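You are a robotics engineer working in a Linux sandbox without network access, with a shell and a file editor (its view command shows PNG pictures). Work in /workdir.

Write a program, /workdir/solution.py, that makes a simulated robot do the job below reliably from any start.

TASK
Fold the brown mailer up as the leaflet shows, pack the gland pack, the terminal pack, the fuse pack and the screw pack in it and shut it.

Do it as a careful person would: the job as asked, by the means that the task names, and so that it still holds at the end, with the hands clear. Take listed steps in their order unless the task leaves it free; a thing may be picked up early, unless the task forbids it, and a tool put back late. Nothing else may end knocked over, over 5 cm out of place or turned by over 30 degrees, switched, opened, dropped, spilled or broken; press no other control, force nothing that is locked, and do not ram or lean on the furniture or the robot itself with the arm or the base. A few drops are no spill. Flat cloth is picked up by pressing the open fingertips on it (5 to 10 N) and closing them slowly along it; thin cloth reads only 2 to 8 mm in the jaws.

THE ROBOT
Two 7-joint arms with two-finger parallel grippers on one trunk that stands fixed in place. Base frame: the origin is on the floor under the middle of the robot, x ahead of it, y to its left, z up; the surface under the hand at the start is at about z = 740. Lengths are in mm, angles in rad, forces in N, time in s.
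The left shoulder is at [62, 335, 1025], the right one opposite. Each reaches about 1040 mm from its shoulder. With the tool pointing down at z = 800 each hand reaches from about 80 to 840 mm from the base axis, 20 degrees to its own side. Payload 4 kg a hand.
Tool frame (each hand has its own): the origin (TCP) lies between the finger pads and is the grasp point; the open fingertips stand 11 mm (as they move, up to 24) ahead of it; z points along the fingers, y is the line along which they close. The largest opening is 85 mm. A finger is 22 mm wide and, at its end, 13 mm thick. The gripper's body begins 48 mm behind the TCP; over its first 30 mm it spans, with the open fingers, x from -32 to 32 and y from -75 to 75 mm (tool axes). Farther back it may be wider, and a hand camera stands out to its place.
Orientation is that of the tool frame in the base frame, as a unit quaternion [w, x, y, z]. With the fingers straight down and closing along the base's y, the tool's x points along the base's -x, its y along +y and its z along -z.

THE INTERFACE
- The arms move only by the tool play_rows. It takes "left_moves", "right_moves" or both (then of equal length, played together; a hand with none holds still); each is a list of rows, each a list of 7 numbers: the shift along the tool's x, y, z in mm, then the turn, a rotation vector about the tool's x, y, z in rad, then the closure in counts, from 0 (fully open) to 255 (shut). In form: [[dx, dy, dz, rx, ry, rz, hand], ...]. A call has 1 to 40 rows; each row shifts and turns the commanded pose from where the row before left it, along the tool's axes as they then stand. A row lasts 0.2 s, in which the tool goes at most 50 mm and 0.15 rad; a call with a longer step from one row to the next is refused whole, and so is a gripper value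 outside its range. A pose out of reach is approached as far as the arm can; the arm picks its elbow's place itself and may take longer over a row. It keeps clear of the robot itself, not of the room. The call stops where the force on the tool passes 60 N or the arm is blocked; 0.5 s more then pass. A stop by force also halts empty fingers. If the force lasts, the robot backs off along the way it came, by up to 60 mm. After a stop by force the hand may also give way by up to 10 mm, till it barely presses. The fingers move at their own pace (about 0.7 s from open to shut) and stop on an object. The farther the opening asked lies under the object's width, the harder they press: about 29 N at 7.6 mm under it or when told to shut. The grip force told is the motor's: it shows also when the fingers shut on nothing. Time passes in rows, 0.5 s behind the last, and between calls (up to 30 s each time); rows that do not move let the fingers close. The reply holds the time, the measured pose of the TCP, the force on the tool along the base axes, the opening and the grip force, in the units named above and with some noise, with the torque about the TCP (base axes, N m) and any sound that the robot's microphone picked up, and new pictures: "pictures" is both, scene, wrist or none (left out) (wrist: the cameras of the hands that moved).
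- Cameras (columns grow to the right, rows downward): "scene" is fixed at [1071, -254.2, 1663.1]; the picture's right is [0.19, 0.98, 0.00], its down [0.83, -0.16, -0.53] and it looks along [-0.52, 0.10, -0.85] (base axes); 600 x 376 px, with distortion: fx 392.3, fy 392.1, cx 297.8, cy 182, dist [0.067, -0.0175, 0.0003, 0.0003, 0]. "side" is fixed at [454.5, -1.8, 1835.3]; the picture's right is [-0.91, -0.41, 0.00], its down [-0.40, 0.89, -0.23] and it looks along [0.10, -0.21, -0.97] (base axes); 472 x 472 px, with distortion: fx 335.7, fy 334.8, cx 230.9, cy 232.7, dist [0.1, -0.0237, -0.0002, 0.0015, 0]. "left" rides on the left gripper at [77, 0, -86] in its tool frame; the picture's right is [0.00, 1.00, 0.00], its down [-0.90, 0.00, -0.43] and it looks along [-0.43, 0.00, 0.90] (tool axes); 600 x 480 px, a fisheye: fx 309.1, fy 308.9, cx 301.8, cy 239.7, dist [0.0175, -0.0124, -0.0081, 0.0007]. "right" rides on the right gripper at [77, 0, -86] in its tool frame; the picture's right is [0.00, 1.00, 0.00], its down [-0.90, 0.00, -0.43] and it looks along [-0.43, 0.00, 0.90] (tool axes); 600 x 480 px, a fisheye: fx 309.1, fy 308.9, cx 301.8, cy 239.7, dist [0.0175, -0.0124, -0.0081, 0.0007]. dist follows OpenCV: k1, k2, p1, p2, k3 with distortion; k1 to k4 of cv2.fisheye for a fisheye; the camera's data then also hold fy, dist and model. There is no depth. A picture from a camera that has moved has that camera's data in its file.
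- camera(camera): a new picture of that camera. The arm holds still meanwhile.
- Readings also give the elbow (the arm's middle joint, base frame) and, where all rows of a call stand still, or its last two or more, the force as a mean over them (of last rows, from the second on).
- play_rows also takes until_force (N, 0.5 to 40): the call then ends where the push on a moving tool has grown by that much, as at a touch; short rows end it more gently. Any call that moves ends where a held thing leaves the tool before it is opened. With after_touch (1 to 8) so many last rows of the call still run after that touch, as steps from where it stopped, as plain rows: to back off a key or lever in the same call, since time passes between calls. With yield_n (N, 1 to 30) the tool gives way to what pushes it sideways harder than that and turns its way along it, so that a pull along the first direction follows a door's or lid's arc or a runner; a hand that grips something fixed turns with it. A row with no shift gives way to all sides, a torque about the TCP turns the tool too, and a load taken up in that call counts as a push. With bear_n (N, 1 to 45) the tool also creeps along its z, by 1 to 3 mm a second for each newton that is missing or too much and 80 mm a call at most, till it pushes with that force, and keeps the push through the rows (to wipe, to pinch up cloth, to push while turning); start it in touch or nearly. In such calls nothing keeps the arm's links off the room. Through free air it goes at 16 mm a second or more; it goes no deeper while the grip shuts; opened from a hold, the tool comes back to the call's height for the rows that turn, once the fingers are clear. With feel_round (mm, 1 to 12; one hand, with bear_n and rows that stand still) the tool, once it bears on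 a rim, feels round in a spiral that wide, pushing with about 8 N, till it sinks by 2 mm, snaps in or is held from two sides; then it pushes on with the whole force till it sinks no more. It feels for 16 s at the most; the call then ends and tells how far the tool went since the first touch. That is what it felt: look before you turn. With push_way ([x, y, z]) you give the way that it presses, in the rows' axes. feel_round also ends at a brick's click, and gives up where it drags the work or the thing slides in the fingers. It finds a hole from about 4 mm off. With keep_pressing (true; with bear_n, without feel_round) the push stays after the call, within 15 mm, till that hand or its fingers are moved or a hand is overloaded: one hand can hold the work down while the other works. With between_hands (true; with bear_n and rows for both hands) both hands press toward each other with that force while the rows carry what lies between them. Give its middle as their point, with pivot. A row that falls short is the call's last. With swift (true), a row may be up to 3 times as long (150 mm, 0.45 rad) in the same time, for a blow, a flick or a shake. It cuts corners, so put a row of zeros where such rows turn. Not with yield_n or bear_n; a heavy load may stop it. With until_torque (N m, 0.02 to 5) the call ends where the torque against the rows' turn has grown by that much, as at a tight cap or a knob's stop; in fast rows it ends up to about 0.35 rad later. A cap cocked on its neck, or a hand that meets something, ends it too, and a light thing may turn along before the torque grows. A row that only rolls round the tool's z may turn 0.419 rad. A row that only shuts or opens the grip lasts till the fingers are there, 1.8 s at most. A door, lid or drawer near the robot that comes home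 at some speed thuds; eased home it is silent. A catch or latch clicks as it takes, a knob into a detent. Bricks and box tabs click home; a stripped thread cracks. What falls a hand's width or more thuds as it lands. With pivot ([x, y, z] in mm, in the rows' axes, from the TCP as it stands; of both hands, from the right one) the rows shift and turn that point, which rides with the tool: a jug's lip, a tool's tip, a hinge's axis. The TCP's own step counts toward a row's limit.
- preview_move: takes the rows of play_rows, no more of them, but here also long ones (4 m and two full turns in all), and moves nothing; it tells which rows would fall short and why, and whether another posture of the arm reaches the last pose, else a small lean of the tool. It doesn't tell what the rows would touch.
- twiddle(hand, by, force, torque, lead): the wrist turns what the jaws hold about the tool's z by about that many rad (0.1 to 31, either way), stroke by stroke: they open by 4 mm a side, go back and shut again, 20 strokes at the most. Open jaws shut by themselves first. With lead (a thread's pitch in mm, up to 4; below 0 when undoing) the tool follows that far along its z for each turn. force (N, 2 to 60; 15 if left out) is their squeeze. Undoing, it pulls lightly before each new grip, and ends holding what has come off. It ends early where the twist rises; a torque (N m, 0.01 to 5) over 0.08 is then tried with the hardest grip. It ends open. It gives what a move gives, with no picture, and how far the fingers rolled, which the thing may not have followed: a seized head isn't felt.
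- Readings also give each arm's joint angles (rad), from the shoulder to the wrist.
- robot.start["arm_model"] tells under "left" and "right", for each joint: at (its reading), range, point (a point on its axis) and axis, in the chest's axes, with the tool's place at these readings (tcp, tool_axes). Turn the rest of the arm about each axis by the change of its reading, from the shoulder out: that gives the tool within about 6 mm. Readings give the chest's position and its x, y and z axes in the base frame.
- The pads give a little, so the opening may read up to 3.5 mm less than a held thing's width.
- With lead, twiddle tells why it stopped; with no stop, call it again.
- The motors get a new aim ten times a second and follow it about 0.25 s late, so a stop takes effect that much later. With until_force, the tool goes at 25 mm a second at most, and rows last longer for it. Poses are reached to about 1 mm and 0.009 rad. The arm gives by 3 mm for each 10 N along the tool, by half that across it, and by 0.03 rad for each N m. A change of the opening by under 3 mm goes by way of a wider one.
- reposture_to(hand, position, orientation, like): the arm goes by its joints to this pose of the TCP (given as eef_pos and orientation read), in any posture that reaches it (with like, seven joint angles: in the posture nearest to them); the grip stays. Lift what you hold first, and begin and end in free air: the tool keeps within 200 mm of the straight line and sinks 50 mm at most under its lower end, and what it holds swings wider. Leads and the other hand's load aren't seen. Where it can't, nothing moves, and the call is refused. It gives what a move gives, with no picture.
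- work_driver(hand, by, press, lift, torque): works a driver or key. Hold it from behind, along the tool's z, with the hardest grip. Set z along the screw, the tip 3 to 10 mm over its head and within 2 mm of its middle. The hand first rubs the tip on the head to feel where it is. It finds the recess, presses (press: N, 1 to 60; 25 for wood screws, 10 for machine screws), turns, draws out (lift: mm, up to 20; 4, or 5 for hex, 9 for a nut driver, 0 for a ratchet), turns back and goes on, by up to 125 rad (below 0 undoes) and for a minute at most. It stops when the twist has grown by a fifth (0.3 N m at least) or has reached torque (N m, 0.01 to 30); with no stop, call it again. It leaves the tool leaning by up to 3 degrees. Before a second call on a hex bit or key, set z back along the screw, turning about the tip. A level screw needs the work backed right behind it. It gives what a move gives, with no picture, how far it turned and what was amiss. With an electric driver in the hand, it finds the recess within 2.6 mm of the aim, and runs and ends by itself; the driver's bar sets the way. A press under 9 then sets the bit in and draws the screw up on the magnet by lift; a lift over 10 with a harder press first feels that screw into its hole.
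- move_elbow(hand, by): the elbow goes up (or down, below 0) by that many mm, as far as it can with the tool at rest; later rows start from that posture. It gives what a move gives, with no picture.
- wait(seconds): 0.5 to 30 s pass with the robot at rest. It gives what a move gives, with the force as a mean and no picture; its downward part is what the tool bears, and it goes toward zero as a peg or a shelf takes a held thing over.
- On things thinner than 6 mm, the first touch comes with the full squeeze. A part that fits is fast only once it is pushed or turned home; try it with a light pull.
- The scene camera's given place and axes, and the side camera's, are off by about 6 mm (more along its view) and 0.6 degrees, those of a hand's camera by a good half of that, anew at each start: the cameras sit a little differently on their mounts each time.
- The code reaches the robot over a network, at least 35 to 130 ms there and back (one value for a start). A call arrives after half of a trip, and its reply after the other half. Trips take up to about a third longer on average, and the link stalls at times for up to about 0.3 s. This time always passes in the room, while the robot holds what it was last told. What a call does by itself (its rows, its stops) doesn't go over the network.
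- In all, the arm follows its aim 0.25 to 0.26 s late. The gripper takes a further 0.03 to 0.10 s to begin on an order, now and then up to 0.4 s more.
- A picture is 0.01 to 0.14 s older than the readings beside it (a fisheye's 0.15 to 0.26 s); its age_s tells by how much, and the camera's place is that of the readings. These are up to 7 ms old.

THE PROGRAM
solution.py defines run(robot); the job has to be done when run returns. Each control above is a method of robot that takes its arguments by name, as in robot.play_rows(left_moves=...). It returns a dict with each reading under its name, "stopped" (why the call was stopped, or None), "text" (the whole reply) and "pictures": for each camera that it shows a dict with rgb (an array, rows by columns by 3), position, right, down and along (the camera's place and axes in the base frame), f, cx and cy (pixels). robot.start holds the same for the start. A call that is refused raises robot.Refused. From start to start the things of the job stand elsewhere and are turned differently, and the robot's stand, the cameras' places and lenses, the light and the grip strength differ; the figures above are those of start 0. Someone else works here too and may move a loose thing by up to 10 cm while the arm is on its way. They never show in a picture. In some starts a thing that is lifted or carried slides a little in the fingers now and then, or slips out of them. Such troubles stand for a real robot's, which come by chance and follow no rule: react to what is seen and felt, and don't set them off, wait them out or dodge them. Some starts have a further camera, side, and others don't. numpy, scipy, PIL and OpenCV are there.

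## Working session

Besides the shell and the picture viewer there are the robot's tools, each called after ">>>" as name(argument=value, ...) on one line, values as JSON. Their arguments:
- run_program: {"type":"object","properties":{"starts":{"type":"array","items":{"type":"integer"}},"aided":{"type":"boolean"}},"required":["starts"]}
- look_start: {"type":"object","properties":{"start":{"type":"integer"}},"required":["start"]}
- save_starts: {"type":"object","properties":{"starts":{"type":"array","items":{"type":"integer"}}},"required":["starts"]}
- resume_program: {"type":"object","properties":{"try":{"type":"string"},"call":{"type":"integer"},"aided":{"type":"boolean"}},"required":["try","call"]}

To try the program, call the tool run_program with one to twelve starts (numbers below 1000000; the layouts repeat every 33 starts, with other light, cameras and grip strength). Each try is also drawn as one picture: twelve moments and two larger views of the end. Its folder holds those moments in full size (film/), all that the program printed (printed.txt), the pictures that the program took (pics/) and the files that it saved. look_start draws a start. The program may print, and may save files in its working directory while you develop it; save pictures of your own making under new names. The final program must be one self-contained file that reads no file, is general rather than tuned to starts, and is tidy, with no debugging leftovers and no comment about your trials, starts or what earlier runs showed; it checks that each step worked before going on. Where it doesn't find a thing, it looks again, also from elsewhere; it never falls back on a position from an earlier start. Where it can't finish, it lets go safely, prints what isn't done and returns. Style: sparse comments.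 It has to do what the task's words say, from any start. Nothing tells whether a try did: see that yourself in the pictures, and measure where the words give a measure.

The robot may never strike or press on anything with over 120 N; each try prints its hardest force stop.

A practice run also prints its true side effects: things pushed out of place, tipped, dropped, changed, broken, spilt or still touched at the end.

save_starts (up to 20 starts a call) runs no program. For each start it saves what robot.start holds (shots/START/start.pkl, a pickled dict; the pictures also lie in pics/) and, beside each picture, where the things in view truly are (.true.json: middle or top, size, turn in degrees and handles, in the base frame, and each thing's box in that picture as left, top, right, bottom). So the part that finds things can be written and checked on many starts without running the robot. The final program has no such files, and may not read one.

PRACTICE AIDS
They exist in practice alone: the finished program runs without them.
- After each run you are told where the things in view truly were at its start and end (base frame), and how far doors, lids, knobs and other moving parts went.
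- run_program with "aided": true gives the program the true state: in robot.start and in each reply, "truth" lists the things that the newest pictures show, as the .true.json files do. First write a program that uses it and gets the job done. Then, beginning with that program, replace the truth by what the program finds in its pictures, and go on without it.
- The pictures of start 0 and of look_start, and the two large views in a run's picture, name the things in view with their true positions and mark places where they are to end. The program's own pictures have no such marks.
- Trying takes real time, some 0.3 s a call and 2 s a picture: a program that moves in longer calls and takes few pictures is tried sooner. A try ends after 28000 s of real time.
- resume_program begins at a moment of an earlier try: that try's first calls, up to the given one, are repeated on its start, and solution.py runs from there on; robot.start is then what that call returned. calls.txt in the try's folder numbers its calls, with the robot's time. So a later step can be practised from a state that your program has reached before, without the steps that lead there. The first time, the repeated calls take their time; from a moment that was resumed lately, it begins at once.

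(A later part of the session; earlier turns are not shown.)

>>> run_program(starts=[1012,1013,1014,1015,1016,1017,1018,1019,1020,1021,1022,1023], aided=false)

```text
start 1012: the program ran to its end; ended at 714 s after 399 calls; force stops 0; side effects: none; picture: runs/099_start1012/film.png
truly, at the start (base frame, mm): brown mailer middle [423.0, 16.0, 741.0], turned -110.0 degrees; gland pack middle [342.0, 358.0, 751.0], turned -87.0 degrees; brown mailer inside top [426.0, 15.0, 743.0], turned -110.0 degrees; terminal pack middle [543.0, -368.0, 750.0], turned 92.0 degrees; fuse pack middle [624.0, 240.0, 749.0], turned 141.0 degrees; screw pack middle [328.0, -343.0, 749.0], turned 17.0 degrees; brown mailer right back ear middle [468.0, -137.0, 741.0], turned to 0.0 degrees (shut 90.0, open 0.0); brown mailer right lid wing middle [563.0, -157.0, 741.0], turned to 0.0 degrees (shut 90.0, open 0.0); brown mailer right inner wall middle [354.0, -176.0, 741.0], turned to 0.0 degrees (shut 90.0, open 0.0); brown mailer right wall top middle [365.0, -144.0, 741.0], turned to 0.0 degrees (shut 90.0, open 0.0); brown mailer right outer wall middle [377.0, -111.0, 741.0], turned to 0.0 degrees (shut 90.0, open 0.0); brown mailer left outer wall middle [468.0, 143.0, 741.0], turned to 0.0 degrees (shut 90.0, open 0.0); brown mailer left wall top middle [480.0, 176.0, 741.0], turned to 0.0 degrees (shut 90.0, open 0.0); brown mailer left front ear middle [377.0, 169.0, 741.0], turned to -0.0 degrees (shut 90.0, open 0.0); brown mailer left inner wall middle [491.0, 208.0, 741.0], turned to 0.0 degrees (shut 90.0, open 0.0); brown mailer left back ear middle [555.0, 105.0, 741.0], turned to 0.0 degrees (shut 90.0, open 0.0)
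truly, at the end (base frame, mm): brown mailer right wall top middle [466.0, 102.0, 804.0], turned to 92.1 degrees (shut 90.0, open 0.0); brown mailer left wall top middle [468.0, -98.0, 804.0], turned to 92.3 degrees (shut 90.0, open 0.0); brown mailer right outer wall middle [466.0, 106.0, 773.0], turned to 89.6 degrees (shut 90.0, open 0.0); brown mailer right lid wing middle [462.0, 95.0, 781.0], turned to 88.9 degrees (shut 90.0, open 0.0); brown mailer right inner wall middle [466.0, 99.0, 773.0], turned to 87.2 degrees (shut 90.0, open 0.0); brown mailer left outer wall middle [468.0, -101.0, 773.0], turned to 89.6 degrees (shut 90.0, open 0.0); brown mailer right front ear middle [501.0, 103.0, 771.0], turned to 89.6 degrees (shut 90.0, open 0.0); brown mailer left lid wing middle [464.0, -90.0, 781.0], turned to 88.9 degrees (shut 90.0, open 0.0); brown mailer left inner wall middle [468.0, -94.0, 773.0], turned to 87.1 degrees (shut 90.0, open 0.0); brown mailer lid middle [462.0, 2.0, 805.0], turned to 93.1 degrees (shut 90.0, open 0.0); brown mailer back wall middle [401.0, 2.0, 773.0], turned to 86.4 degrees (shut 90.0, open 0.0); brown mailer tuck flap middle [526.0, 3.0, 777.0], turned to 86.2 degrees (shut 90.0, open 0.0); brown mailer front wall middle [531.0, 3.0, 773.0], turned to 90.8 degrees (shut 90.0, open 0.0)
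truly, parts that move: brown mailer right back ear turns from 90 (shut) to 0 (open) degrees: 0 at the start, -30.7 to 154 on the way, 89.5 at the end; brown mailer right lid wing turns from 90 (shut) to 0 (open) degrees: 0 at the start, -0.1 to 94.7 on the way, 88.9 at the end; brown mailer right inner wall turns from 90 (shut) to 0 (open) degrees: 0 at the start, 0 to 108.9 on the way, 87.2 at the end; brown mailer right wall top turns from 90 (shut) to 0 (open) degrees: 0 at the start, -0.1 to 98.1 on the way, 92.1 at the end; brown mailer right outer wall turns from 90 (shut) to 0 (open) degrees: 0 at the start, 0 to 90.4 on the way, 89.6 at the end; brown mailer left outer wall turns from 90 (shut) to 0 (open) degrees: 0 at the start, -0.1 to 90.4 on the way, 89.6 at the end; brown mailer left wall top turns from 90 (shut) to 0 (open) degrees: 0 at the start, -0.5 to 98.6 on the way, 92.3 at the end; brown mailer left front ear turns from 90 (shut) to 0 (open) degrees: -0 at the start, -30.2 to 162.1 on the way, 89.5 at the end
The mailer is folded, packed and shut.

start 1013: the program ran to its end; ended at 1516 s after 752 calls; force stops 0; side effects: none; picture: runs/099_start1013/film.png
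truly, at the start (base frame, mm): brown mailer middle [519.0, -58.0, 742.0], turned -71.0 degrees; gland pack middle [565.0, 323.0, 751.0], turned 124.0 degrees; brown mailer inside top [523.0, -57.0, 744.0], turned -71.0 degrees; terminal pack middle [465.0, -302.0, 750.0], turned 41.0 degrees; fuse pack middle [510.0, 239.0, 749.0], turned -21.0 degrees; screw pack middle [619.0, -413.0, 749.0], turned -49.0 degrees; brown mailer right inner wall middle [586.0, -251.0, 742.0], turned to 0.2 degrees (shut 90.0, open 0.0); brown mailer right wall top middle [575.0, -219.0, 742.0], turned to -0.0 degrees (shut 90.0, open 0.0); brown mailer right front ear middle [472.0, -211.0, 742.0], turned to -0.0 degrees (shut 90.0, open 0.0); brown mailer right outer wall middle [563.0, -186.0, 742.0], turned to -0.4 degrees (shut 90.0, open 0.0); brown mailer right back ear middle [650.0, -149.0, 743.0], turned to -0.1 degrees (shut 90.0, open 0.0); brown mailer left inner wall middle [452.0, 135.0, 742.0], turned to 0.0 degrees (shut 90.0, open 0.0); brown mailer left wall top middle [464.0, 102.0, 742.0], turned to 0.0 degrees (shut 90.0, open 0.0); brown mailer left outer wall middle [475.0, 69.0, 742.0], turned to 0.2 degrees (shut 90.0, open 0.0); brown mailer front wall middle [429.0, -89.0, 742.0], turned to 0.3 degrees (shut 90.0, open 0.0); brown mailer left front ear middle [388.0, 32.0, 742.0], turned to 0.5 degrees (shut 90.0, open 0.0)
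truly, at the end (base frame, mm): brown mailer right wall top middle [472.0, 100.0, 804.0], turned to 90.5 degrees (shut 90.0, open 0.0); brown mailer right lid wing middle [468.0, 92.0, 781.0], turned to 89.0 degrees (shut 90.0, open 0.0); brown mailer right outer wall middle [472.0, 103.0, 773.0], turned to 89.6 degrees (shut 90.0, open 0.0); brown mailer right inner wall middle [472.0, 96.0, 773.0], turned to 88.8 degrees (shut 90.0, open 0.0); brown mailer tuck flap middle [528.0, -2.0, 777.0], turned to 85.7 degrees (shut 90.0, open 0.0); brown mailer lid middle [463.0, 0.0, 805.0], turned to 93.6 degrees (shut 90.0, open 0.0); brown mailer front wall middle [533.0, -3.0, 773.0], turned to 90.8 degrees (shut 90.0, open 0.0); brown mailer back wall middle [403.0, 2.0, 773.0], turned to 86.2 degrees (shut 90.0, open 0.0); brown mailer left wall top middle [466.0, -101.0, 804.0], turned to 91.5 degrees (shut 90.0, open 0.0); brown mailer left lid wing middle [462.0, -93.0, 781.0], turned to 88.9 degrees (shut 90.0, open 0.0); brown mailer left outer wall middle [466.0, -104.0, 773.0], turned to 89.6 degrees (shut 90.0, open 0.0); brown mailer left inner wall middle [466.0, -97.0, 773.0], turned to 87.9 degrees (shut 90.0, open 0.0); leaflet middle [845.0, -147.0, 873.0], turned -102.0 degrees
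truly, parts that move: brown mailer right inner wall turns from 90 (shut) to 0 (open) degrees: 0.2 at the start, -0.6 to 106.9 on the way, 88.8 at the end; brown mailer right wall top turns from 90 (shut) to 0 (open) degrees: -0 at the start, -0.4 to 98.7 on the way, 90.5 at the end; brown mailer right front ear turns from 90 (shut) to 0 (open) degrees: -0 at the start, -30 to 159.1 on the way, 89.6 at the end; brown mailer right outer wall turns from 90 (shut) to 0 (open) degrees: -0.4 at the start, -1.9 to 90.4 on the way, 89.6 at the end; brown mailer right back ear turns from 90 (shut) to 0 (open) degrees: -0.1 at the start, -48.5 to 157.3 on the way, 89.5 at the end; brown mailer left inner wall turns from 90 (shut) to 0 (open) degrees: 0 at the start, 0 to 105.6 on the way, 87.9 at the end; brown mailer left wall top turns from 90 (shut) to 0 (open) degrees: 0 at the start, -1.5 to 98.7 on the way, 91.5 at the end; brown mailer left outer wall turns from 90 (shut) to 0 (open) degrees: 0.2 at the start, -0.5 to 90.5 on the way, 89.6 at the end
Stopped: the leaflet isn't where it stood. Not done: leave the leaflet where it stood.

start 1014: the program ran to its end; ended at 713 s after 399 calls; force stops 0; side effects: none; picture: runs/099_start1014/film.png
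truly, at the start (base frame, mm): brown mailer middle [421.0, 114.0, 741.0], turned -113.0 degrees; gland pack middle [644.0, 291.0, 751.0], turned 93.0 degrees; brown mailer inside top [424.0, 113.0, 743.0], turned -113.0 degrees; terminal pack middle [488.0, -200.0, 750.0], turned 173.0 degrees; fuse pack middle [363.0, 377.0, 749.0], turned 2.0 degrees; screw pack middle [406.0, -235.0, 749.0], turned -96.0 degrees; brown mailer left wall top middle [487.0, 270.0, 741.0], turned to 0.0 degrees (shut 90.0, open 0.0); brown mailer left outer wall middle [473.0, 238.0, 741.0], turned to 0.0 degrees (shut 90.0, open 0.0); brown mailer left inner wall middle [500.0, 302.0, 741.0], turned to 0.0 degrees (shut 90.0, open 0.0); brown mailer left front ear middle [384.0, 269.0, 741.0], turned to -0.0 degrees (shut 90.0, open 0.0); brown mailer left back ear middle [558.0, 196.0, 741.0], turned to 0.0 degrees (shut 90.0, open 0.0); brown mailer right wall top middle [354.0, -42.0, 741.0], turned to 0.0 degrees (shut 90.0, open 0.0); brown mailer right outer wall middle [368.0, -10.0, 741.0], turned to 0.0 degrees (shut 90.0, open 0.0); brown mailer right inner wall middle [341.0, -74.0, 741.0], turned to 0.0 degrees (shut 90.0, open 0.0); brown mailer right back ear middle [457.0, -41.0, 741.0], turned to 0.0 degrees (shut 90.0, open 0.0); brown mailer right front ear middle [284.0, 33.0, 741.0], turned to -0.0 degrees (shut 90.0, open 0.0)
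truly, at the end (base frame, mm): brown mailer middle [471.0, 1.0, 741.0], turned 89.0 degrees; brown mailer right wall top middle [472.0, 101.0, 804.0], turned to 93.0 degrees (shut 90.0, open 0.0); brown mailer left wall top middle [470.0, -100.0, 804.0], turned to 92.9 degrees (shut 90.0, open 0.0); brown mailer right outer wall middle [472.0, 104.0, 773.0], turned to 89.6 degrees (shut 90.0, open 0.0); brown mailer right lid wing middle [469.0, 93.0, 781.0], turned to 89.0 degrees (shut 90.0, open 0.0); brown mailer left outer wall middle [470.0, -103.0, 773.0], turned to 89.6 degrees (shut 90.0, open 0.0); brown mailer right inner wall middle [472.0, 97.0, 773.0], turned to 86.4 degrees (shut 90.0, open 0.0); brown mailer left lid wing middle [467.0, -92.0, 781.0], turned to 88.6 degrees (shut 90.0, open 0.0); brown mailer right front ear middle [507.0, 100.0, 771.0], turned to 89.6 degrees (shut 90.0, open 0.0); brown mailer left inner wall middle [470.0, -96.0, 773.0], turned to 86.9 degrees (shut 90.0, open 0.0); brown mailer lid middle [466.0, 1.0, 804.0], turned to 92.6 degrees (shut 90.0, open 0.0); brown mailer back wall middle [405.0, 1.0, 773.0], turned to 87.3 degrees (shut 90.0, open 0.0); brown mailer tuck flap middle [530.0, 0.0, 776.0], turned to 86.8 degrees (shut 90.0, open 0.0); brown mailer front wall middle [534.0, 0.0, 773.0], turned to 90.9 degrees (shut 90.0, open 0.0)
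truly, parts that move: brown mailer left wall top turns from 90 (shut) to 0 (open) degrees: 0 at the start, -0.4 to 98.6 on the way, 92.9 at the end; brown mailer left outer wall turns from 90 (shut) to 0 (open) degrees: 0 at the start, 0 to 90.4 on the way, 89.6 at the end; brown mailer left inner wall turns from 90 (shut) to 0 (open) degrees: 0 at the start, 0 to 109.6 on the way, 86.9 at the end; brown mailer left front ear turns from 90 (shut) to 0 (open) degrees: -0 at the start, -27.9 to 159.4 on the way, 89.9 at the end; brown mailer left back ear turns from 90 (shut) to 0 (open) degrees: 0 at the start, -28.1 to 154.7 on the way, 89.9 at the end; brown mailer right wall top turns from 90 (shut) to 0 (open) degrees: 0 at the start, -0.1 to 98.6 on the way, 93 at the end; brown mailer right outer wall turns from 90 (shut) to 0 (open) degrees: 0 at the start, 0 to 90.4 on the way, 89.6 at the end; brown mailer right inner wall turns from 90 (shut) to 0 (open) degrees: 0 at the start, 0 to 109.4 on the way, 86.4 at the end
The mailer is folded, packed and shut.

start 1015: the program ran to its end; ended at 626 s after 359 calls; force stops 0; side effects: none; picture: runs/099_start1015/film.png
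truly, at the start (base frame, mm): brown mailer middle [541.0, -91.0, 741.0], turned 130.0 degrees; gland pack middle [456.0, 442.0, 751.0], turned -25.0 degrees; brown mailer inside top [538.0, -93.0, 743.0], turned 130.0 degrees; terminal pack middle [706.0, -339.0, 750.0], turned 22.0 degrees; fuse pack middle [513.0, 212.0, 749.0], turned 57.0 degrees; screw pack middle [516.0, -394.0, 749.0], turned -123.0 degrees; brown mailer left lid wing middle [468.0, -301.0, 741.0], turned to 0.0 degrees (shut 90.0, open 0.0); brown mailer left back ear middle [550.0, -250.0, 741.0], turned to 0.0 degrees (shut 90.0, open 0.0); brown mailer back wall middle [467.0, -152.0, 741.0], turned to -0.0 degrees (shut 90.0, open 0.0); brown mailer lid middle [395.0, -212.0, 741.0], turned to -0.0 degrees (shut 90.0, open 0.0); brown mailer left outer wall middle [627.0, -195.0, 741.0], turned to 0.0 degrees (shut 90.0, open 0.0); brown mailer tuck flap middle [325.0, -269.0, 741.0], turned to -0.0 degrees (shut 90.0, open 0.0); brown mailer left wall top middle [649.0, -222.0, 741.0], turned to 0.0 degrees (shut 90.0, open 0.0); brown mailer left inner wall middle [671.0, -248.0, 741.0], turned to 0.0 degrees (shut 90.0, open 0.0); brown mailer right lid wing middle [320.0, -124.0, 741.0], turned to 0.0 degrees (shut 90.0, open 0.0); brown mailer right back ear middle [386.0, -52.0, 741.0], turned to 0.0 degrees (shut 90.0, open 0.0)
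truly, at the end (base frame, mm): brown mailer middle [465.0, 0.0, 741.0], turned 91.0 degrees; brown mailer right wall top middle [463.0, 100.0, 804.0], turned to 92.2 degrees (shut 90.0, open 0.0); brown mailer left wall top middle [467.0, -100.0, 805.0], turned to 89.1 degrees (shut 90.0, open 0.0); brown mailer right outer wall middle [463.0, 103.0, 773.0], turned to 89.6 degrees (shut 90.0, open 0.0); brown mailer left outer wall middle [467.0, -104.0, 773.0], turned to 89.6 degrees (shut 90.0, open 0.0); brown mailer right lid wing middle [459.0, 92.0, 781.0], turned to 89.0 degrees (shut 90.0, open 0.0); brown mailer left lid wing middle [463.0, -93.0, 781.0], turned to 88.9 degrees (shut 90.0, open 0.0); brown mailer right inner wall middle [463.0, 96.0, 773.0], turned to 87.1 degrees (shut 90.0, open 0.0); brown mailer left inner wall middle [467.0, -97.0, 774.0], turned to 90.3 degrees (shut 90.0, open 0.0); brown mailer right front ear middle [497.0, 101.0, 771.0], turned to 89.6 degrees (shut 90.0, open 0.0); brown mailer lid middle [459.0, 0.0, 804.0], turned to 93.8 degrees (shut 90.0, open 0.0); brown mailer back wall middle [399.0, -2.0, 773.0], turned to 86.3 degrees (shut 90.0, open 0.0); brown mailer tuck flap middle [524.0, 1.0, 776.0], turned to 85.5 degrees (shut 90.0, open 0.0); brown mailer front wall middle [528.0, 1.0, 773.0], turned to 91.2 degrees (shut 90.0, open 0.0)
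truly, parts that move: brown mailer left lid wing turns from 90 (shut) to 0 (open) degrees: 0 at the start, 0 to 94.4 on the way, 88.9 at the end; brown mailer left back ear turns from 90 (shut) to 0 (open) degrees: 0 at the start, -36.5 to 157 on the way, 89.6 at the end; brown mailer back wall turns from 90 (shut) to 0 (open) degrees: -0 at the start, -0 to 150 on the way, 86.3 at the end; brown mailer lid turns from 90 (shut) to 0 (open) degrees: -0 at the start, -0.4 to 93.8 on the way, 93.8 at the end; brown mailer left outer wall turns from 90 (shut) to 0 (open) degrees: 0 at the start, -0.3 to 90.5 on the way, 89.6 at the end; brown mailer tuck flap turns from 90 (shut) to 0 (open) degrees: -0 at the start, -0 to 131.5 on the way, 85.5 at the end; brown mailer left wall top turns from 90 (shut) to 0 (open) degrees: 0 at the start, -0.5 to 98.2 on the way, 89.1 at the end; brown mailer left inner wall turns from 90 (shut) to 0 (open) degrees: 0 at the start, 0 to 109 on the way, 90.3 at the end
The mailer is folded, packed and shut.

start 1016: the program ran to its end; ended at 683 s after 382 calls; force stops 0; side effects: none; picture: runs/099_start1016/film.png
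truly, at the start (base frame, mm): brown mailer middle [559.0, -3.0, 741.0], turned -87.0 degrees; gland pack middle [658.0, 256.0, 751.0], turned 76.0 degrees; brown mailer inside top [563.0, -3.0, 743.0], turned -87.0 degrees; terminal pack middle [720.0, -285.0, 750.0], turned 37.0 degrees; fuse pack middle [457.0, 219.0, 749.0], turned 143.0 degrees; screw pack middle [498.0, -364.0, 749.0], turned 169.0 degrees; brown mailer left wall top middle [552.0, 167.0, 742.0], turned to 0.0 degrees (shut 90.0, open 0.0); brown mailer left inner wall middle [550.0, 201.0, 742.0], turned to 0.0 degrees (shut 90.0, open 0.0); brown mailer left outer wall middle [553.0, 132.0, 741.0], turned to 0.0 degrees (shut 90.0, open 0.0); brown mailer left front ear middle [459.0, 121.0, 742.0], turned to 0.0 degrees (shut 90.0, open 0.0); brown mailer right inner wall middle [568.0, -207.0, 742.0], turned to 0.0 degrees (shut 90.0, open 0.0); brown mailer right wall top middle [567.0, -173.0, 742.0], turned to 0.0 degrees (shut 90.0, open 0.0); brown mailer left back ear middle [648.0, 130.0, 741.0], turned to 0.0 degrees (shut 90.0, open 0.0); brown mailer right front ear middle [471.0, -136.0, 742.0], turned to -0.0 degrees (shut 90.0, open 0.0); brown mailer right outer wall middle [565.0, -138.0, 742.0], turned to 0.0 degrees (shut 90.0, open 0.0); brown mailer front wall middle [464.0, -7.0, 742.0], turned to 0.0 degrees (shut 90.0, open 0.0)
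truly, at the end (base frame, mm): brown mailer middle [467.0, 2.0, 741.0], turned 91.0 degrees; brown mailer right wall top middle [464.0, 103.0, 805.0], turned to 87.2 degrees (shut 90.0, open 0.0); brown mailer left wall top middle [469.0, -98.0, 804.0], turned to 91.1 degrees (shut 90.0, open 0.0); brown mailer right outer wall middle [464.0, 106.0, 773.0], turned to 89.6 degrees (shut 90.0, open 0.0); brown mailer right lid wing middle [462.0, 95.0, 781.0], turned to 89.0 degrees (shut 90.0, open 0.0); brown mailer right inner wall middle [464.0, 99.0, 774.0], turned to 92.2 degrees (shut 90.0, open 0.0); brown mailer left outer wall middle [469.0, -101.0, 773.0], turned to 89.6 degrees (shut 90.0, open 0.0); brown mailer right front ear middle [499.0, 103.0, 771.0], turned to 89.6 degrees (shut 90.0, open 0.0); brown mailer left lid wing middle [466.0, -90.0, 781.0], turned to 88.7 degrees (shut 90.0, open 0.0); brown mailer left inner wall middle [469.0, -94.0, 773.0], turned to 88.5 degrees (shut 90.0, open 0.0); brown mailer lid middle [463.0, 2.0, 805.0], turned to 92.0 degrees (shut 90.0, open 0.0); brown mailer back wall middle [401.0, 1.0, 773.0], turned to 87.7 degrees (shut 90.0, open 0.0); brown mailer tuck flap middle [526.0, 4.0, 777.0], turned to 87.4 degrees (shut 90.0, open 0.0); brown mailer front wall middle [530.0, 4.0, 773.0], turned to 91.2 degrees (shut 90.0, open 0.0)
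truly, parts that move: brown mailer left wall top turns from 90 (shut) to 0 (open) degrees: 0 at the start, -0.4 to 98.4 on the way, 91.1 at the end; brown mailer left inner wall turns from 90 (shut) to 0 (open) degrees: 0 at the start, 0 to 105.3 on the way, 88.5 at the end; brown mailer left outer wall turns from 90 (shut) to 0 (open) degrees: 0 at the start, -0.4 to 90.5 on the way, 89.6 at the end; brown mailer left front ear turns from 90 (shut) to 0 (open) degrees: 0 at the start, -27.9 to 158.2 on the way, 90 at the end; brown mailer right inner wall turns from 90 (shut) to 0 (open) degrees: 0 at the start, 0 to 109 on the way, 92.2 at the end; brown mailer right wall top turns from 90 (shut) to 0 (open) degrees: 0 at the start, 0 to 98.1 on the way, 87.2 at the end; brown mailer left back ear turns from 90 (shut) to 0 (open) degrees: 0 at the start, -35.6 to 154.9 on the way, 89.9 at the end; brown mailer right front ear turns from 90 (shut) to 0 (open) degrees: -0 at the start, -27.9 to 162.2 on the way, 89.6 at the end
The mailer is folded, packed and shut.

start 1017: the program crashed; ended at 0 s after 0 calls; force stops 0; side effects: none; picture: runs/099_start1017/film.png
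truly, at the start (base frame, mm): brown mailer middle [547.0, -57.0, 743.0], turned -90.0 degrees; gland pack middle [604.0, 294.0, 751.0], turned 175.0 degrees; brown mailer inside top [551.0, -57.0, 745.0], turned -90.0 degrees; terminal pack middle [488.0, -362.0, 750.0], turned -124.0 degrees; fuse pack middle [445.0, 258.0, 749.0], turned 66.0 degrees; screw pack middle [406.0, -283.0, 749.0], turned -104.0 degrees; brown mailer right wall top middle [548.0, -227.0, 744.0], turned to -0.0 degrees (shut 90.0, open 0.0); brown mailer right inner wall middle [548.0, -261.0, 743.0], turned to -0.0 degrees (shut 90.0, open 0.0); brown mailer right front ear middle [453.0, -186.0, 743.0], turned to -0.0 degrees (shut 90.0, open 0.0); brown mailer right outer wall middle [548.0, -192.0, 744.0], turned to -0.5 degrees (shut 90.0, open 0.0); brown mailer left front ear middle [452.0, 71.0, 742.0], turned to 0.3 degrees (shut 90.0, open 0.0); brown mailer left wall top middle [546.0, 113.0, 742.0], turned to 0.0 degrees (shut 90.0, open 0.0); brown mailer left outer wall middle [546.0, 78.0, 743.0], turned to -0.0 degrees (shut 90.0, open 0.0); brown mailer right back ear middle [642.0, -185.0, 745.0], turned to -0.0 degrees (shut 90.0, open 0.0); brown mailer left inner wall middle [546.0, 147.0, 742.0], turned to 0.0 degrees (shut 90.0, open 0.0); brown mailer front wall middle [452.0, -57.0, 742.0], turned to 0.0 degrees (shut 90.0, open 0.0)
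truly, at the end (base frame, mm): brown mailer middle [547.0, -57.0, 743.0], turned -90.0 degrees; gland pack middle [604.0, 294.0, 751.0], turned 175.0 degrees; brown mailer inside top [551.0, -57.0, 745.0], turned -90.0 degrees; terminal pack middle [488.0, -362.0, 750.0], turned -124.0 degrees; fuse pack middle [445.0, 258.0, 749.0], turned 66.0 degrees; screw pack middle [406.0, -283.0, 749.0], turned -104.0 degrees; brown mailer right wall top middle [548.0, -227.0, 744.0], turned to -0.0 degrees (shut 90.0, open 0.0); brown mailer right inner wall middle [548.0, -261.0, 743.0], turned to -0.0 degrees (shut 90.0, open 0.0); brown mailer right front ear middle [453.0, -186.0, 743.0], turned to -0.0 degrees (shut 90.0, open 0.0); brown mailer right outer wall middle [548.0, -192.0, 744.0], turned to -0.5 degrees (shut 90.0, open 0.0); brown mailer left front ear middle [452.0, 71.0, 742.0], turned to 0.3 degrees (shut 90.0, open 0.0); brown mailer left wall top middle [546.0, 113.0, 742.0], turned to 0.0 degrees (shut 90.0, open 0.0); brown mailer left outer wall middle [546.0, 78.0, 743.0], turned to -0.0 degrees (shut 90.0, open 0.0); brown mailer right back ear middle [642.0, -185.0, 745.0], turned to -0.0 degrees (shut 90.0, open 0.0); brown mailer left inner wall middle [546.0, 147.0, 742.0], turned to 0.0 degrees (shut 90.0, open 0.0); brown mailer front wall middle [452.0, -57.0, 742.0], turned to 0.0 degrees (shut 90.0, open 0.0)
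truly, parts that move: brown mailer right wall top turns from 90 (shut) to 0 (open) degrees: -0 at the start, -0 to -0 on the way, -0 at the end; brown mailer right inner wall turns from 90 (shut) to 0 (open) degrees: -0 at the start, -0 to -0 on the way, -0 at the end; brown mailer right front ear turns from 90 (shut) to 0 (open) degrees: -0 at the start, -0 to -0 on the way, -0 at the end; brown mailer right outer wall turns from 90 (shut) to 0 (open) degrees: -0.5 at the start, -0.5 to -0.5 on the way, -0.5 at the end; brown mailer left front ear turns from 90 (shut) to 0 (open) degrees: 0.3 at the start, 0.3 to 0.3 on the way, 0.3 at the end; brown mailer left wall top turns from 90 (shut) to 0 (open) degrees: 0 at the start, 0 to 0 on the way, 0 at the end; brown mailer left outer wall turns from 90 (shut) to 0 (open) degrees: -0 at the start, -0 to -0 on the way, -0 at the end; brown mailer right back ear turns from 90 (shut) to 0 (open) degrees: -0 at the start, -0 to -0 on the way, -0 at the end
Traceback (most recent call last):
  File "solution.py", line 1442, in run
    step()
    ~~~~^^
  File "solution.py", line 1241, in free_sheet
    self.leaflet = self.leaflet_home = self.eyes.find_leaflet(first, Room(first, self.place).stand)
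                                                                     ~~~~^^^^^^^^^^^^^^^^^^^
  File "solution.py", line 331, in __init__
    self.edge, self.ends = XS[first], YS[clear[first:first + 60].mean(0) > 0.4][[0, -1]]
                                      ~~~~~~~~~~~~~~~~~~~~~~~~~~~~~~~~~~~~~~~~~^^^^^^^^^
IndexError: index 0 is out of bounds for axis 0 with size 0

start 1018: the program ran to its end; ended at 782 s after 331 calls; force stops 0; side effects: none; picture: runs/099_start1018/film.png
truly, at the start (base frame, mm): brown mailer middle [580.0, -213.0, 741.0], turned -112.0 degrees; gland pack middle [395.0, 201.0, 751.0], turned 164.0 degrees; brown mailer inside top [583.0, -215.0, 743.0], turned -112.0 degrees; terminal pack middle [368.0, -247.0, 750.0], turned 45.0 degrees; fuse pack middle [465.0, 38.0, 749.0], turned 68.0 degrees; screw pack middle [345.0, -162.0, 749.0], turned 96.0 degrees; brown mailer right inner wall middle [502.0, -402.0, 742.0], turned to 0.0 degrees (shut 90.0, open 0.0); brown mailer right back ear middle [618.0, -368.0, 742.0], turned to -0.0 degrees (shut 90.0, open 0.0); brown mailer right wall top middle [515.0, -371.0, 742.0], turned to 0.0 degrees (shut 90.0, open 0.0); brown mailer right outer wall middle [529.0, -338.0, 742.0], turned to 0.0 degrees (shut 90.0, open 0.0); brown mailer right lid wing middle [712.0, -392.0, 745.0], turned to -0.0 degrees (shut 90.0, open 0.0); brown mailer left front ear middle [541.0, -59.0, 742.0], turned to -0.0 degrees (shut 90.0, open 0.0); brown mailer left inner wall middle [657.0, -24.0, 742.0], turned to -0.0 degrees (shut 90.0, open 0.0); brown mailer right front ear middle [444.0, -297.0, 742.0], turned to 0.0 degrees (shut 90.0, open 0.0); brown mailer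 left wall top middle [644.0, -56.0, 742.0], turned to -0.0 degrees (shut 90.0, open 0.0); brown mailer back wall middle [668.0, -249.0, 742.0], turned to 0.6 degrees (shut 90.0, open 0.0)
truly, at the end (base frame, mm): brown mailer middle [692.0, -172.0, 742.0], turned -101.0 degrees; gland pack middle [395.0, 201.0, 751.0], turned 164.0 degrees; brown mailer inside top [696.0, -173.0, 743.0], turned -101.0 degrees; terminal pack middle [368.0, -247.0, 750.0], turned 45.0 degrees; fuse pack middle [465.0, 38.0, 749.0], turned 68.0 degrees; screw pack middle [345.0, -162.0, 749.0], turned 96.0 degrees; brown mailer right front ear middle [574.0, -279.0, 742.0], turned to 0.0 degrees (shut 90.0, open 0.0); brown mailer right outer wall middle [665.0, -304.0, 742.0], turned to 0.5 degrees (shut 90.0, open 0.0); brown mailer right wall top middle [658.0, -339.0, 742.0], turned to -0.2 degrees (shut 90.0, open 0.0); brown mailer front wall middle [599.0, -153.0, 742.0], turned to -0.0 degrees (shut 90.0, open 0.0); brown mailer right inner wall middle [652.0, -372.0, 742.0], turned to 0.1 degrees (shut 90.0, open 0.0); brown mailer left front ear middle [625.0, -27.0, 742.0], turned to 0.3 degrees (shut 90.0, open 0.0); brown mailer left inner wall middle [733.0, 28.0, 742.0], turned to -0.2 degrees (shut 90.0, open 0.0); brown mailer left wall top middle [726.0, -6.0, 742.0], turned to -0.1 degrees (shut 90.0, open 0.0); brown mailer right back ear middle [759.0, -317.0, 742.0], turned to 1.0 degrees (shut 90.0, open 0.0); brown mailer left outer wall middle [719.0, -40.0, 742.0], turned to 0.5 degrees (shut 90.0, open 0.0)
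truly, parts that move: brown mailer right inner wall turns from 90 (shut) to 0 (open) degrees: 0 at the start, 0 to 0.2 on the way, 0.1 at the end; brown mailer right back ear turns from 90 (shut) to 0 (open) degrees: -0 at the start, -0 to 1 on the way, 1 at the end; brown mailer right wall top turns from 90 (shut) to 0 (open) degrees: 0 at the start, -0.2 to 0.4 on the way, -0.2 at the end; brown mailer right outer wall turns from 90 (shut) to 0 (open) degrees: 0 at the start, -0.1 to 0.8 on the way, 0.5 at the end; brown mailer right lid wing turns from 90 (shut) to 0 (open) degrees: -0 at the start, -0 to -0 on the way, -0 at the end; brown mailer left front ear turns from 90 (shut) to 0 (open) degrees: -0 at the start, -0 to 0.4 on the way, 0.3 at the end; brown mailer left inner wall turns from 90 (shut) to 0 (open) degrees: -0 at the start, -0.2 to -0 on the way, -0.2 at the end; brown mailer right front ear turns from 90 (shut) to 0 (open) degrees: 0 at the start, 0 to 0.4 on the way, 0 at the end
Stopped: the sheet is stuck fast under the leaflet. Not done: free the sheet, lay the sheet before the robot, raise the front wall, raise the back wall, fold the left ears in, fold the right ears in, lock the right side wall, lock the left side wall, put the packs in, fold the wings, shut the lid, leave the leaflet where it stood.

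start 1019: the program ran to its end; ended at 737 s after 399 calls; force stops 0; side effects: none; picture: runs/099_start1019/film.png
truly, at the start (base frame, mm): brown mailer middle [459.0, -112.0, 741.0], turned -116.0 degrees; gland pack middle [624.0, 220.0, 751.0], turned 60.0 degrees; brown mailer inside top [462.0, -113.0, 743.0], turned -116.0 degrees; terminal pack middle [470.0, -451.0, 750.0], turned 80.0 degrees; fuse pack middle [514.0, 272.0, 749.0], turned -58.0 degrees; screw pack middle [376.0, -399.0, 749.0], turned -139.0 degrees; brown mailer right lid wing middle [580.0, -299.0, 741.0], turned to 0.0 degrees (shut 90.0, open 0.0); brown mailer right back ear middle [487.0, -269.0, 741.0], turned to 0.0 degrees (shut 90.0, open 0.0); brown mailer right wall top middle [385.0, -265.0, 741.0], turned to 0.0 degrees (shut 90.0, open 0.0); brown mailer right outer wall middle [400.0, -233.0, 741.0], turned to 0.0 degrees (shut 90.0, open 0.0); brown mailer lid middle [629.0, -194.0, 741.0], turned to 0.0 degrees (shut 90.0, open 0.0); brown mailer left front ear middle [430.0, 45.0, 741.0], turned to -0.0 degrees (shut 90.0, open 0.0); brown mailer right inner wall middle [370.0, -295.0, 741.0], turned to 0.0 degrees (shut 90.0, open 0.0); brown mailer back wall middle [545.0, -153.0, 741.0], turned to -0.0 degrees (shut 90.0, open 0.0); brown mailer left inner wall middle [548.0, 72.0, 741.0], turned to 0.0 degrees (shut 90.0, open 0.0); brown mailer left wall top middle [533.0, 41.0, 741.0], turned to 0.0 degrees (shut 90.0, open 0.0)
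truly, at the end (base frame, mm): brown mailer right wall top middle [472.0, 101.0, 804.0], turned to 92.2 degrees (shut 90.0, open 0.0); brown mailer left wall top middle [467.0, -99.0, 804.0], turned to 92.5 degrees (shut 90.0, open 0.0); brown mailer right outer wall middle [473.0, 104.0, 773.0], turned to 89.6 degrees (shut 90.0, open 0.0); brown mailer left outer wall middle [467.0, -103.0, 773.0], turned to 89.6 degrees (shut 90.0, open 0.0); brown mailer right lid wing middle [469.0, 93.0, 781.0], turned to 89.0 degrees (shut 90.0, open 0.0); brown mailer left lid wing middle [464.0, -92.0, 781.0], turned to 88.8 degrees (shut 90.0, open 0.0); brown mailer right inner wall middle [472.0, 97.0, 773.0], turned to 87.2 degrees (shut 90.0, open 0.0); brown mailer left inner wall middle [467.0, -96.0, 773.0], turned to 87.0 degrees (shut 90.0, open 0.0); brown mailer right front ear middle [507.0, 100.0, 771.0], turned to 89.6 degrees (shut 90.0, open 0.0); brown mailer lid middle [465.0, 1.0, 805.0], turned to 92.9 degrees (shut 90.0, open 0.0); brown mailer back wall middle [404.0, 3.0, 773.0], turned to 86.8 degrees (shut 90.0, open 0.0); brown mailer tuck flap middle [529.0, -1.0, 777.0], turned to 86.4 degrees (shut 90.0, open 0.0); brown mailer front wall middle [533.0, -1.0, 773.0], turned to 91.0 degrees (shut 90.0, open 0.0)
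truly, parts that move: brown mailer right lid wing turns from 90 (shut) to 0 (open) degrees: 0 at the start, -0.1 to 94.1 on the way, 89 at the end; brown mailer right back ear turns from 90 (shut) to 0 (open) degrees: 0 at the start, -40.1 to 160.7 on the way, 89.5 at the end; brown mailer right wall top turns from 90 (shut) to 0 (open) degrees: 0 at the start, -0.2 to 98.3 on the way, 92.2 at the end; brown mailer right outer wall turns from 90 (shut) to 0 (open) degrees: 0 at the start, -0.1 to 90.5 on the way, 89.6 at the end; brown mailer lid turns from 90 (shut) to 0 (open) degrees: 0 at the start, 0 to 92.9 on the way, 92.9 at the end; brown mailer left front ear turns from 90 (shut) to 0 (open) degrees: -0 at the start, -29.2 to 160.5 on the way, 89.6 at the end; brown mailer right inner wall turns from 90 (shut) to 0 (open) degrees: 0 at the start, 0 to 109.4 on the way, 87.2 at the end; brown mailer back wall turns from 90 (shut) to 0 (open) degrees: -0 at the start, -0 to 150.9 on the way, 86.8 at the end
The mailer is folded, packed and shut.

start 1020: the program ran to its end; ended at 1174 s after 584 calls; force stops 1, the hardest at 60 N; side effects: none; picture: runs/099_start1020/film.png
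truly, at the start (base frame, mm): brown mailer middle [580.0, -104.0, 742.0], turned -107.0 degrees; gland pack middle [351.0, 262.0, 751.0], turned 119.0 degrees; brown mailer inside top [584.0, -105.0, 744.0], turned -107.0 degrees; terminal pack middle [586.0, -457.0, 750.0], turned -147.0 degrees; fuse pack middle [495.0, 255.0, 749.0], turned 150.0 degrees; screw pack middle [395.0, 32.0, 749.0], turned -33.0 degrees; brown mailer right inner wall middle [520.0, -299.0, 743.0], turned to -0.0 degrees (shut 90.0, open 0.0); brown mailer right wall top middle [530.0, -266.0, 743.0], turned to -0.0 degrees (shut 90.0, open 0.0); brown mailer right front ear middle [452.0, -199.0, 742.0], turned to -0.0 degrees (shut 90.0, open 0.0); brown mailer right outer wall middle [541.0, -233.0, 743.0], turned to -0.1 degrees (shut 90.0, open 0.0); brown mailer left front ear middle [527.0, 47.0, 742.0], turned to 0.2 degrees (shut 90.0, open 0.0); brown mailer left inner wall middle [639.0, 91.0, 742.0], turned to 0.0 degrees (shut 90.0, open 0.0); brown mailer right back ear middle [633.0, -254.0, 743.0], turned to -0.0 degrees (shut 90.0, open 0.0); brown mailer left wall top middle [629.0, 59.0, 742.0], turned to 0.0 degrees (shut 90.0, open 0.0); brown mailer left outer wall middle [619.0, 25.0, 742.0], turned to 0.1 degrees (shut 90.0, open 0.0); brown mailer front wall middle [489.0, -76.0, 742.0], turned to 0.0 degrees (shut 90.0, open 0.0)
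truly, at the end (base frame, mm): brown mailer middle [471.0, 2.0, 741.0], turned 90.0 degrees; brown mailer right wall top middle [472.0, 102.0, 804.0], turned to 91.4 degrees (shut 90.0, open 0.0); brown mailer left wall top middle [470.0, -98.0, 804.0], turned to 93.6 degrees (shut 90.0, open 0.0); brown mailer right outer wall middle [472.0, 105.0, 773.0], turned to 89.6 degrees (shut 90.0, open 0.0); brown mailer right lid wing middle [470.0, 94.0, 781.0], turned to 89.0 degrees (shut 90.0, open 0.0); brown mailer left outer wall middle [470.0, -102.0, 773.0], turned to 89.6 degrees (shut 90.0, open 0.0); brown mailer right inner wall middle [472.0, 98.0, 773.0], turned to 88.0 degrees (shut 90.0, open 0.0); brown mailer left lid wing middle [468.0, -91.0, 781.0], turned to 88.8 degrees (shut 90.0, open 0.0); brown mailer right front ear middle [506.0, 102.0, 771.0], turned to 89.6 degrees (shut 90.0, open 0.0); brown mailer left inner wall middle [470.0, -95.0, 773.0], turned to 85.9 degrees (shut 90.0, open 0.0); brown mailer lid middle [468.0, 2.0, 805.0], turned to 91.4 degrees (shut 90.0, open 0.0); brown mailer back wall middle [406.0, 2.0, 773.0], turned to 88.5 degrees (shut 90.0, open 0.0); brown mailer tuck flap middle [531.0, 1.0, 777.0], turned to 88.2 degrees (shut 90.0, open 0.0); brown mailer front wall middle [534.0, 1.0, 773.0], turned to 91.2 degrees (shut 90.0, open 0.0)
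truly, parts that move: brown mailer right inner wall turns from 90 (shut) to 0 (open) degrees: -0 at the start, -0.1 to 109.6 on the way, 88 at the end; brown mailer right wall top turns from 90 (shut) to 0 (open) degrees: -0 at the start, -0.2 to 98.5 on the way, 91.4 at the end; brown mailer right front ear turns from 90 (shut) to 0 (open) degrees: -0 at the start, -39.7 to 161 on the way, 89.6 at the end; brown mailer right outer wall turns from 90 (shut) to 0 (open) degrees: -0.1 at the start, -0.1 to 90.5 on the way, 89.6 at the end; brown mailer left front ear turns from 90 (shut) to 0 (open) degrees: 0.2 at the start, -39.7 to 155.3 on the way, 89.6 at the end; brown mailer left inner wall turns from 90 (shut) to 0 (open) degrees: 0 at the start, 0 to 108 on the way, 85.9 at the end; brown mailer right back ear turns from 90 (shut) to 0 (open) degrees: -0 at the start, -35.9 to 158 on the way, 89.6 at the end; brown mailer left wall top turns from 90 (shut) to 0 (open) degrees: 0 at the start, -0.5 to 98.5 on the way, 93.6 at the end
The mailer is folded, packed and shut.

start 1021: the program ran to its end; ended at 723 s after 415 calls; force stops 0; side effects: none; picture: runs/099_start1021/film.png
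truly, at the start (base frame, mm): brown mailer middle [574.0, 14.0, 741.0], turned -127.0 degrees; gland pack middle [589.0, 244.0, 751.0], turned -168.0 degrees; brown mailer inside top [577.0, 12.0, 743.0], turned -127.0 degrees; terminal pack middle [640.0, -319.0, 750.0], turned 57.0 degrees; fuse pack middle [479.0, 359.0, 749.0], turned -130.0 degrees; screw pack middle [404.0, -238.0, 749.0], turned 13.0 degrees; brown mailer left front ear middle [576.0, 174.0, 741.0], turned to -0.0 degrees (shut 90.0, open 0.0); brown mailer front wall middle [498.0, 72.0, 741.0], turned to 0.0 degrees (shut 90.0, open 0.0); brown mailer left outer wall middle [655.0, 122.0, 741.0], turned to 0.0 degrees (shut 90.0, open 0.0); brown mailer left wall top middle [676.0, 149.0, 741.0], turned to 0.0 degrees (shut 90.0, open 0.0); brown mailer left inner wall middle [697.0, 177.0, 741.0], turned to 0.0 degrees (shut 90.0, open 0.0); brown mailer right inner wall middle [450.0, -148.0, 741.0], turned to 0.0 degrees (shut 90.0, open 0.0); brown mailer right wall top middle [471.0, -121.0, 741.0], turned to 0.0 degrees (shut 90.0, open 0.0); brown mailer right outer wall middle [492.0, -93.0, 741.0], turned to 0.0 degrees (shut 90.0, open 0.0); brown mailer right front ear middle [421.0, -31.0, 741.0], turned to -0.0 degrees (shut 90.0, open 0.0); brown mailer right back ear middle [571.0, -145.0, 741.0], turned to 0.0 degrees (shut 90.0, open 0.0)
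truly, at the end (base frame, mm): brown mailer right wall top middle [470.0, 102.0, 804.0], turned to 91.6 degrees (shut 90.0, open 0.0); brown mailer left wall top middle [464.0, -98.0, 804.0], turned to 91.7 degrees (shut 90.0, open 0.0); brown mailer right outer wall middle [470.0, 105.0, 773.0], turned to 89.6 degrees (shut 90.0, open 0.0); brown mailer left outer wall middle [464.0, -102.0, 773.0], turned to 89.6 degrees (shut 90.0, open 0.0); brown mailer right lid wing middle [465.0, 94.0, 781.0], turned to 89.0 degrees (shut 90.0, open 0.0); brown mailer right inner wall middle [470.0, 98.0, 773.0], turned to 87.8 degrees (shut 90.0, open 0.0); brown mailer left lid wing middle [460.0, -90.0, 781.0], turned to 88.7 degrees (shut 90.0, open 0.0); brown mailer left inner wall middle [464.0, -95.0, 773.0], turned to 87.9 degrees (shut 90.0, open 0.0); brown mailer right front ear middle [505.0, 101.0, 771.0], turned to 89.6 degrees (shut 90.0, open 0.0); brown mailer lid middle [461.0, 2.0, 804.0], turned to 94.1 degrees (shut 90.0, open 0.0); brown mailer back wall middle [401.0, 4.0, 773.0], turned to 85.9 degrees (shut 90.0, open 0.0); brown mailer tuck flap middle [526.0, 0.0, 776.0], turned to 85.1 degrees (shut 90.0, open 0.0); brown mailer front wall middle [531.0, 0.0, 773.0], turned to 90.8 degrees (shut 90.0, open 0.0)
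truly, parts that move: brown mailer left front ear turns from 90 (shut) to 0 (open) degrees: -0 at the start, -27.9 to 167.1 on the way, 90 at the end; brown mailer front wall turns from 90 (shut) to 0 (open) degrees: 0 at the start, 0 to 146.9 on the way, 90.8 at the end; brown mailer left outer wall turns from 90 (shut) to 0 (open) degrees: 0 at the start, -0.2 to 90.6 on the way, 89.6 at the end; brown mailer left wall top turns from 90 (shut) to 0 (open) degrees: 0 at the start, -0.4 to 98.2 on the way, 91.7 at the end; brown mailer left inner wall turns from 90 (shut) to 0 (open) degrees: 0 at the start, 0 to 109.3 on the way, 87.9 at the end; brown mailer right inner wall turns from 90 (shut) to 0 (open) degrees: 0 at the start, 0 to 109.2 on the way, 87.8 at the end; brown mailer right wall top turns from 90 (shut) to 0 (open) degrees: 0 at the start, 0 to 98.1 on the way, 91.6 at the end; brown mailer right outer wall turns from 90 (shut) to 0 (open) degrees: 0 at the start, 0 to 90.5 on the way, 89.6 at the end
The mailer is folded, packed and shut.

start 1022: the program ran to its end; ended at 707 s after 381 calls; force stops 0; side effects: none; picture: runs/099_start1022/film.png
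truly, at the start (base frame, mm): brown mailer middle [607.0, -107.0, 741.0], turned 144.0 degrees; gland pack middle [526.0, 218.0, 751.0], turned 72.0 degrees; brown mailer inside top [604.0, -110.0, 743.0], turned 144.0 degrees; terminal pack middle [755.0, -335.0, 750.0], turned -36.0 degrees; fuse pack middle [655.0, 141.0, 749.0], turned 129.0 degrees; screw pack middle [709.0, -462.0, 749.0], turned 140.0 degrees; brown mailer tuck flap middle [444.0, -335.0, 741.0], turned to -0.0 degrees (shut 90.0, open 0.0); brown mailer left lid wing middle [590.0, -329.0, 741.0], turned to 0.0 degrees (shut 90.0, open 0.0); brown mailer lid middle [497.0, -261.0, 741.0], turned to 0.0 degrees (shut 90.0, open 0.0); brown mailer right front ear middle [557.0, 45.0, 741.0], turned to -0.0 degrees (shut 90.0, open 0.0); brown mailer left back ear middle [657.0, -258.0, 741.0], turned to 0.0 degrees (shut 90.0, open 0.0); brown mailer back wall middle [551.0, -185.0, 741.0], turned to -0.0 degrees (shut 90.0, open 0.0); brown mailer right inner wall middle [441.0, 12.0, 741.0], turned to 0.0 degrees (shut 90.0, open 0.0); brown mailer right lid wing middle [402.0, -195.0, 741.0], turned to 0.0 degrees (shut 90.0, open 0.0); brown mailer right wall top middle [468.0, -8.0, 741.0], turned to 0.0 degrees (shut 90.0, open 0.0); brown mailer right outer wall middle [497.0, -28.0, 741.0], turned to 0.0 degrees (shut 90.0, open 0.0)
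truly, at the end (base frame, mm): brown mailer right wall top middle [472.0, 103.0, 805.0], turned to 86.9 degrees (shut 90.0, open 0.0); brown mailer left wall top middle [464.0, -97.0, 804.0], turned to 92.1 degrees (shut 90.0, open 0.0); brown mailer right outer wall middle [473.0, 107.0, 773.0], turned to 89.6 degrees (shut 90.0, open 0.0); brown mailer right lid wing middle [469.0, 96.0, 781.0], turned to 89.0 degrees (shut 90.0, open 0.0); brown mailer right inner wall middle [472.0, 99.0, 774.0], turned to 92.5 degrees (shut 90.0, open 0.0); brown mailer left outer wall middle [464.0, -100.0, 773.0], turned to 89.6 degrees (shut 90.0, open 0.0); brown mailer left lid wing middle [461.0, -89.0, 781.0], turned to 88.9 degrees (shut 90.0, open 0.0); brown mailer left inner wall middle [464.0, -93.0, 773.0], turned to 87.3 degrees (shut 90.0, open 0.0); brown mailer lid middle [464.0, 3.0, 804.0], turned to 92.8 degrees (shut 90.0, open 0.0); brown mailer back wall middle [403.0, 6.0, 773.0], turned to 87.2 degrees (shut 90.0, open 0.0); brown mailer tuck flap middle [527.0, 1.0, 776.0], turned to 86.6 degrees (shut 90.0, open 0.0); brown mailer front wall middle [531.0, 0.0, 773.0], turned to 91.2 degrees (shut 90.0, open 0.0)
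truly, parts that move: brown mailer tuck flap turns from 90 (shut) to 0 (open) degrees: -0 at the start, -0 to 127.6 on the way, 86.6 at the end; brown mailer left lid wing turns from 90 (shut) to 0 (open) degrees: 0 at the start, 0 to 95.6 on the way, 88.9 at the end; brown mailer lid turns from 90 (shut) to 0 (open) degrees: 0 at the start, -1.1 to 92.8 on the way, 92.8 at the end; brown mailer right front ear turns from 90 (shut) to 0 (open) degrees: -0 at the start, -27.9 to 157.7 on the way, 89.6 at the end; brown mailer left back ear turns from 90 (shut) to 0 (open) degrees: 0 at the start, -40.3 to 154.3 on the way, 89.6 at the end; brown mailer back wall turns from 90 (shut) to 0 (open) degrees: -0 at the start, -0.4 to 150.9 on the way, 87.2 at the end; brown mailer right inner wall turns from 90 (shut) to 0 (open) degrees: 0 at the start, 0 to 109.4 on the way, 92.5 at the end; brown mailer right lid wing turns from 90 (shut) to 0 (open) degrees: 0 at the start, -0.8 to 95.4 on the way, 89 at the end
The mailer is folded, packed and shut.

start 1023: the program ran to its end; ended at 700 s after 377 calls; force stops 0; side effects: none; picture: runs/099_start1023/film.png
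truly, at the start (base frame, mm): brown mailer middle [585.0, -159.0, 741.0], turned -67.0 degrees; gland pack middle [559.0, 308.0, 751.0], turned 89.0 degrees; brown mailer inside top [589.0, -157.0, 743.0], turned -67.0 degrees; terminal pack middle [522.0, -490.0, 750.0], turned 139.0 degrees; fuse pack middle [600.0, 196.0, 749.0], turned -138.0 degrees; screw pack middle [433.0, -239.0, 749.0], turned -107.0 degrees; brown mailer left inner wall middle [504.0, 28.0, 741.0], turned to 0.0 degrees (shut 90.0, open 0.0); brown mailer left wall top middle [517.0, -3.0, 741.0], turned to 0.0 degrees (shut 90.0, open 0.0); brown mailer left back ear middle [620.0, -4.0, 741.0], turned to 0.0 degrees (shut 90.0, open 0.0); brown mailer left outer wall middle [531.0, -35.0, 741.0], turned to 0.0 degrees (shut 90.0, open 0.0); brown mailer right front ear middle [550.0, -315.0, 741.0], turned to -0.0 degrees (shut 90.0, open 0.0); brown mailer left lid wing middle [714.0, 23.0, 741.0], turned to 0.0 degrees (shut 90.0, open 0.0); brown mailer left front ear middle [447.0, -79.0, 741.0], turned to -0.0 degrees (shut 90.0, open 0.0); brown mailer front wall middle [497.0, -197.0, 741.0], turned to 0.0 degrees (shut 90.0, open 0.0); brown mailer right outer wall middle [639.0, -283.0, 741.0], turned to 0.0 degrees (shut 90.0, open 0.0); brown mailer right wall top middle [653.0, -315.0, 741.0], turned to 0.0 degrees (shut 90.0, open 0.0)
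truly, at the end (base frame, mm): brown mailer middle [471.0, 2.0, 741.0], turned 89.0 degrees; brown mailer right wall top middle [473.0, 102.0, 804.0], turned to 92.6 degrees (shut 90.0, open 0.0); brown mailer left wall top middle [468.0, -99.0, 804.0], turned to 92.6 degrees (shut 90.0, open 0.0); brown mailer right outer wall middle [473.0, 105.0, 773.0], turned to 89.6 degrees (shut 90.0, open 0.0); brown mailer right lid wing middle [469.0, 94.0, 781.0], turned to 88.9 degrees (shut 90.0, open 0.0); brown mailer left outer wall middle [468.0, -102.0, 773.0], turned to 89.6 degrees (shut 90.0, open 0.0); brown mailer right inner wall middle [473.0, 98.0, 773.0], turned to 86.7 degrees (shut 90.0, open 0.0); brown mailer left lid wing middle [465.0, -91.0, 781.0], turned to 89.0 degrees (shut 90.0, open 0.0); brown mailer right front ear middle [508.0, 101.0, 771.0], turned to 89.6 degrees (shut 90.0, open 0.0); brown mailer left inner wall middle [469.0, -95.0, 773.0], turned to 86.8 degrees (shut 90.0, open 0.0); brown mailer lid middle [466.0, 2.0, 805.0], turned to 92.8 degrees (shut 90.0, open 0.0); brown mailer back wall middle [405.0, 3.0, 773.0], turned to 86.9 degrees (shut 90.0, open 0.0); brown mailer tuck flap middle [530.0, 0.0, 777.0], turned to 86.6 degrees (shut 90.0, open 0.0); brown mailer front wall middle [534.0, 0.0, 773.0], turned to 91.2 degrees (shut 90.0, open 0.0)
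truly, parts that move: brown mailer left inner wall turns from 90 (shut) to 0 (open) degrees: 0 at the start, 0 to 109.7 on the way, 86.8 at the end; brown mailer left wall top turns from 90 (shut) to 0 (open) degrees: 0 at the start, -0.4 to 98.4 on the way, 92.6 at the end; brown mailer left back ear turns from 90 (shut) to 0 (open) degrees: 0 at the start, -45.1 to 158.5 on the way, 90 at the end; brown mailer left outer wall turns from 90 (shut) to 0 (open) degrees: 0 at the start, -0.1 to 90.5 on the way, 89.6 at the end; brown mailer right front ear turns from 90 (shut) to 0 (open) degrees: -0 at the start, -27.9 to 161.4 on the way, 89.6 at the end; brown mailer left lid wing turns from 90 (shut) to 0 (open) degrees: 0 at the start, -0.3 to 95 on the way, 89 at the end; brown mailer left front ear turns from 90 (shut) to 0 (open) degrees: -0 at the start, -27.9 to 159.9 on the way, 90 at the end; brown mailer front wall turns from 90 (shut) to 0 (open) degrees: 0 at the start, 0 to 147 on the way, 91.2 at the end
The mailer is folded, packed and shut.
```

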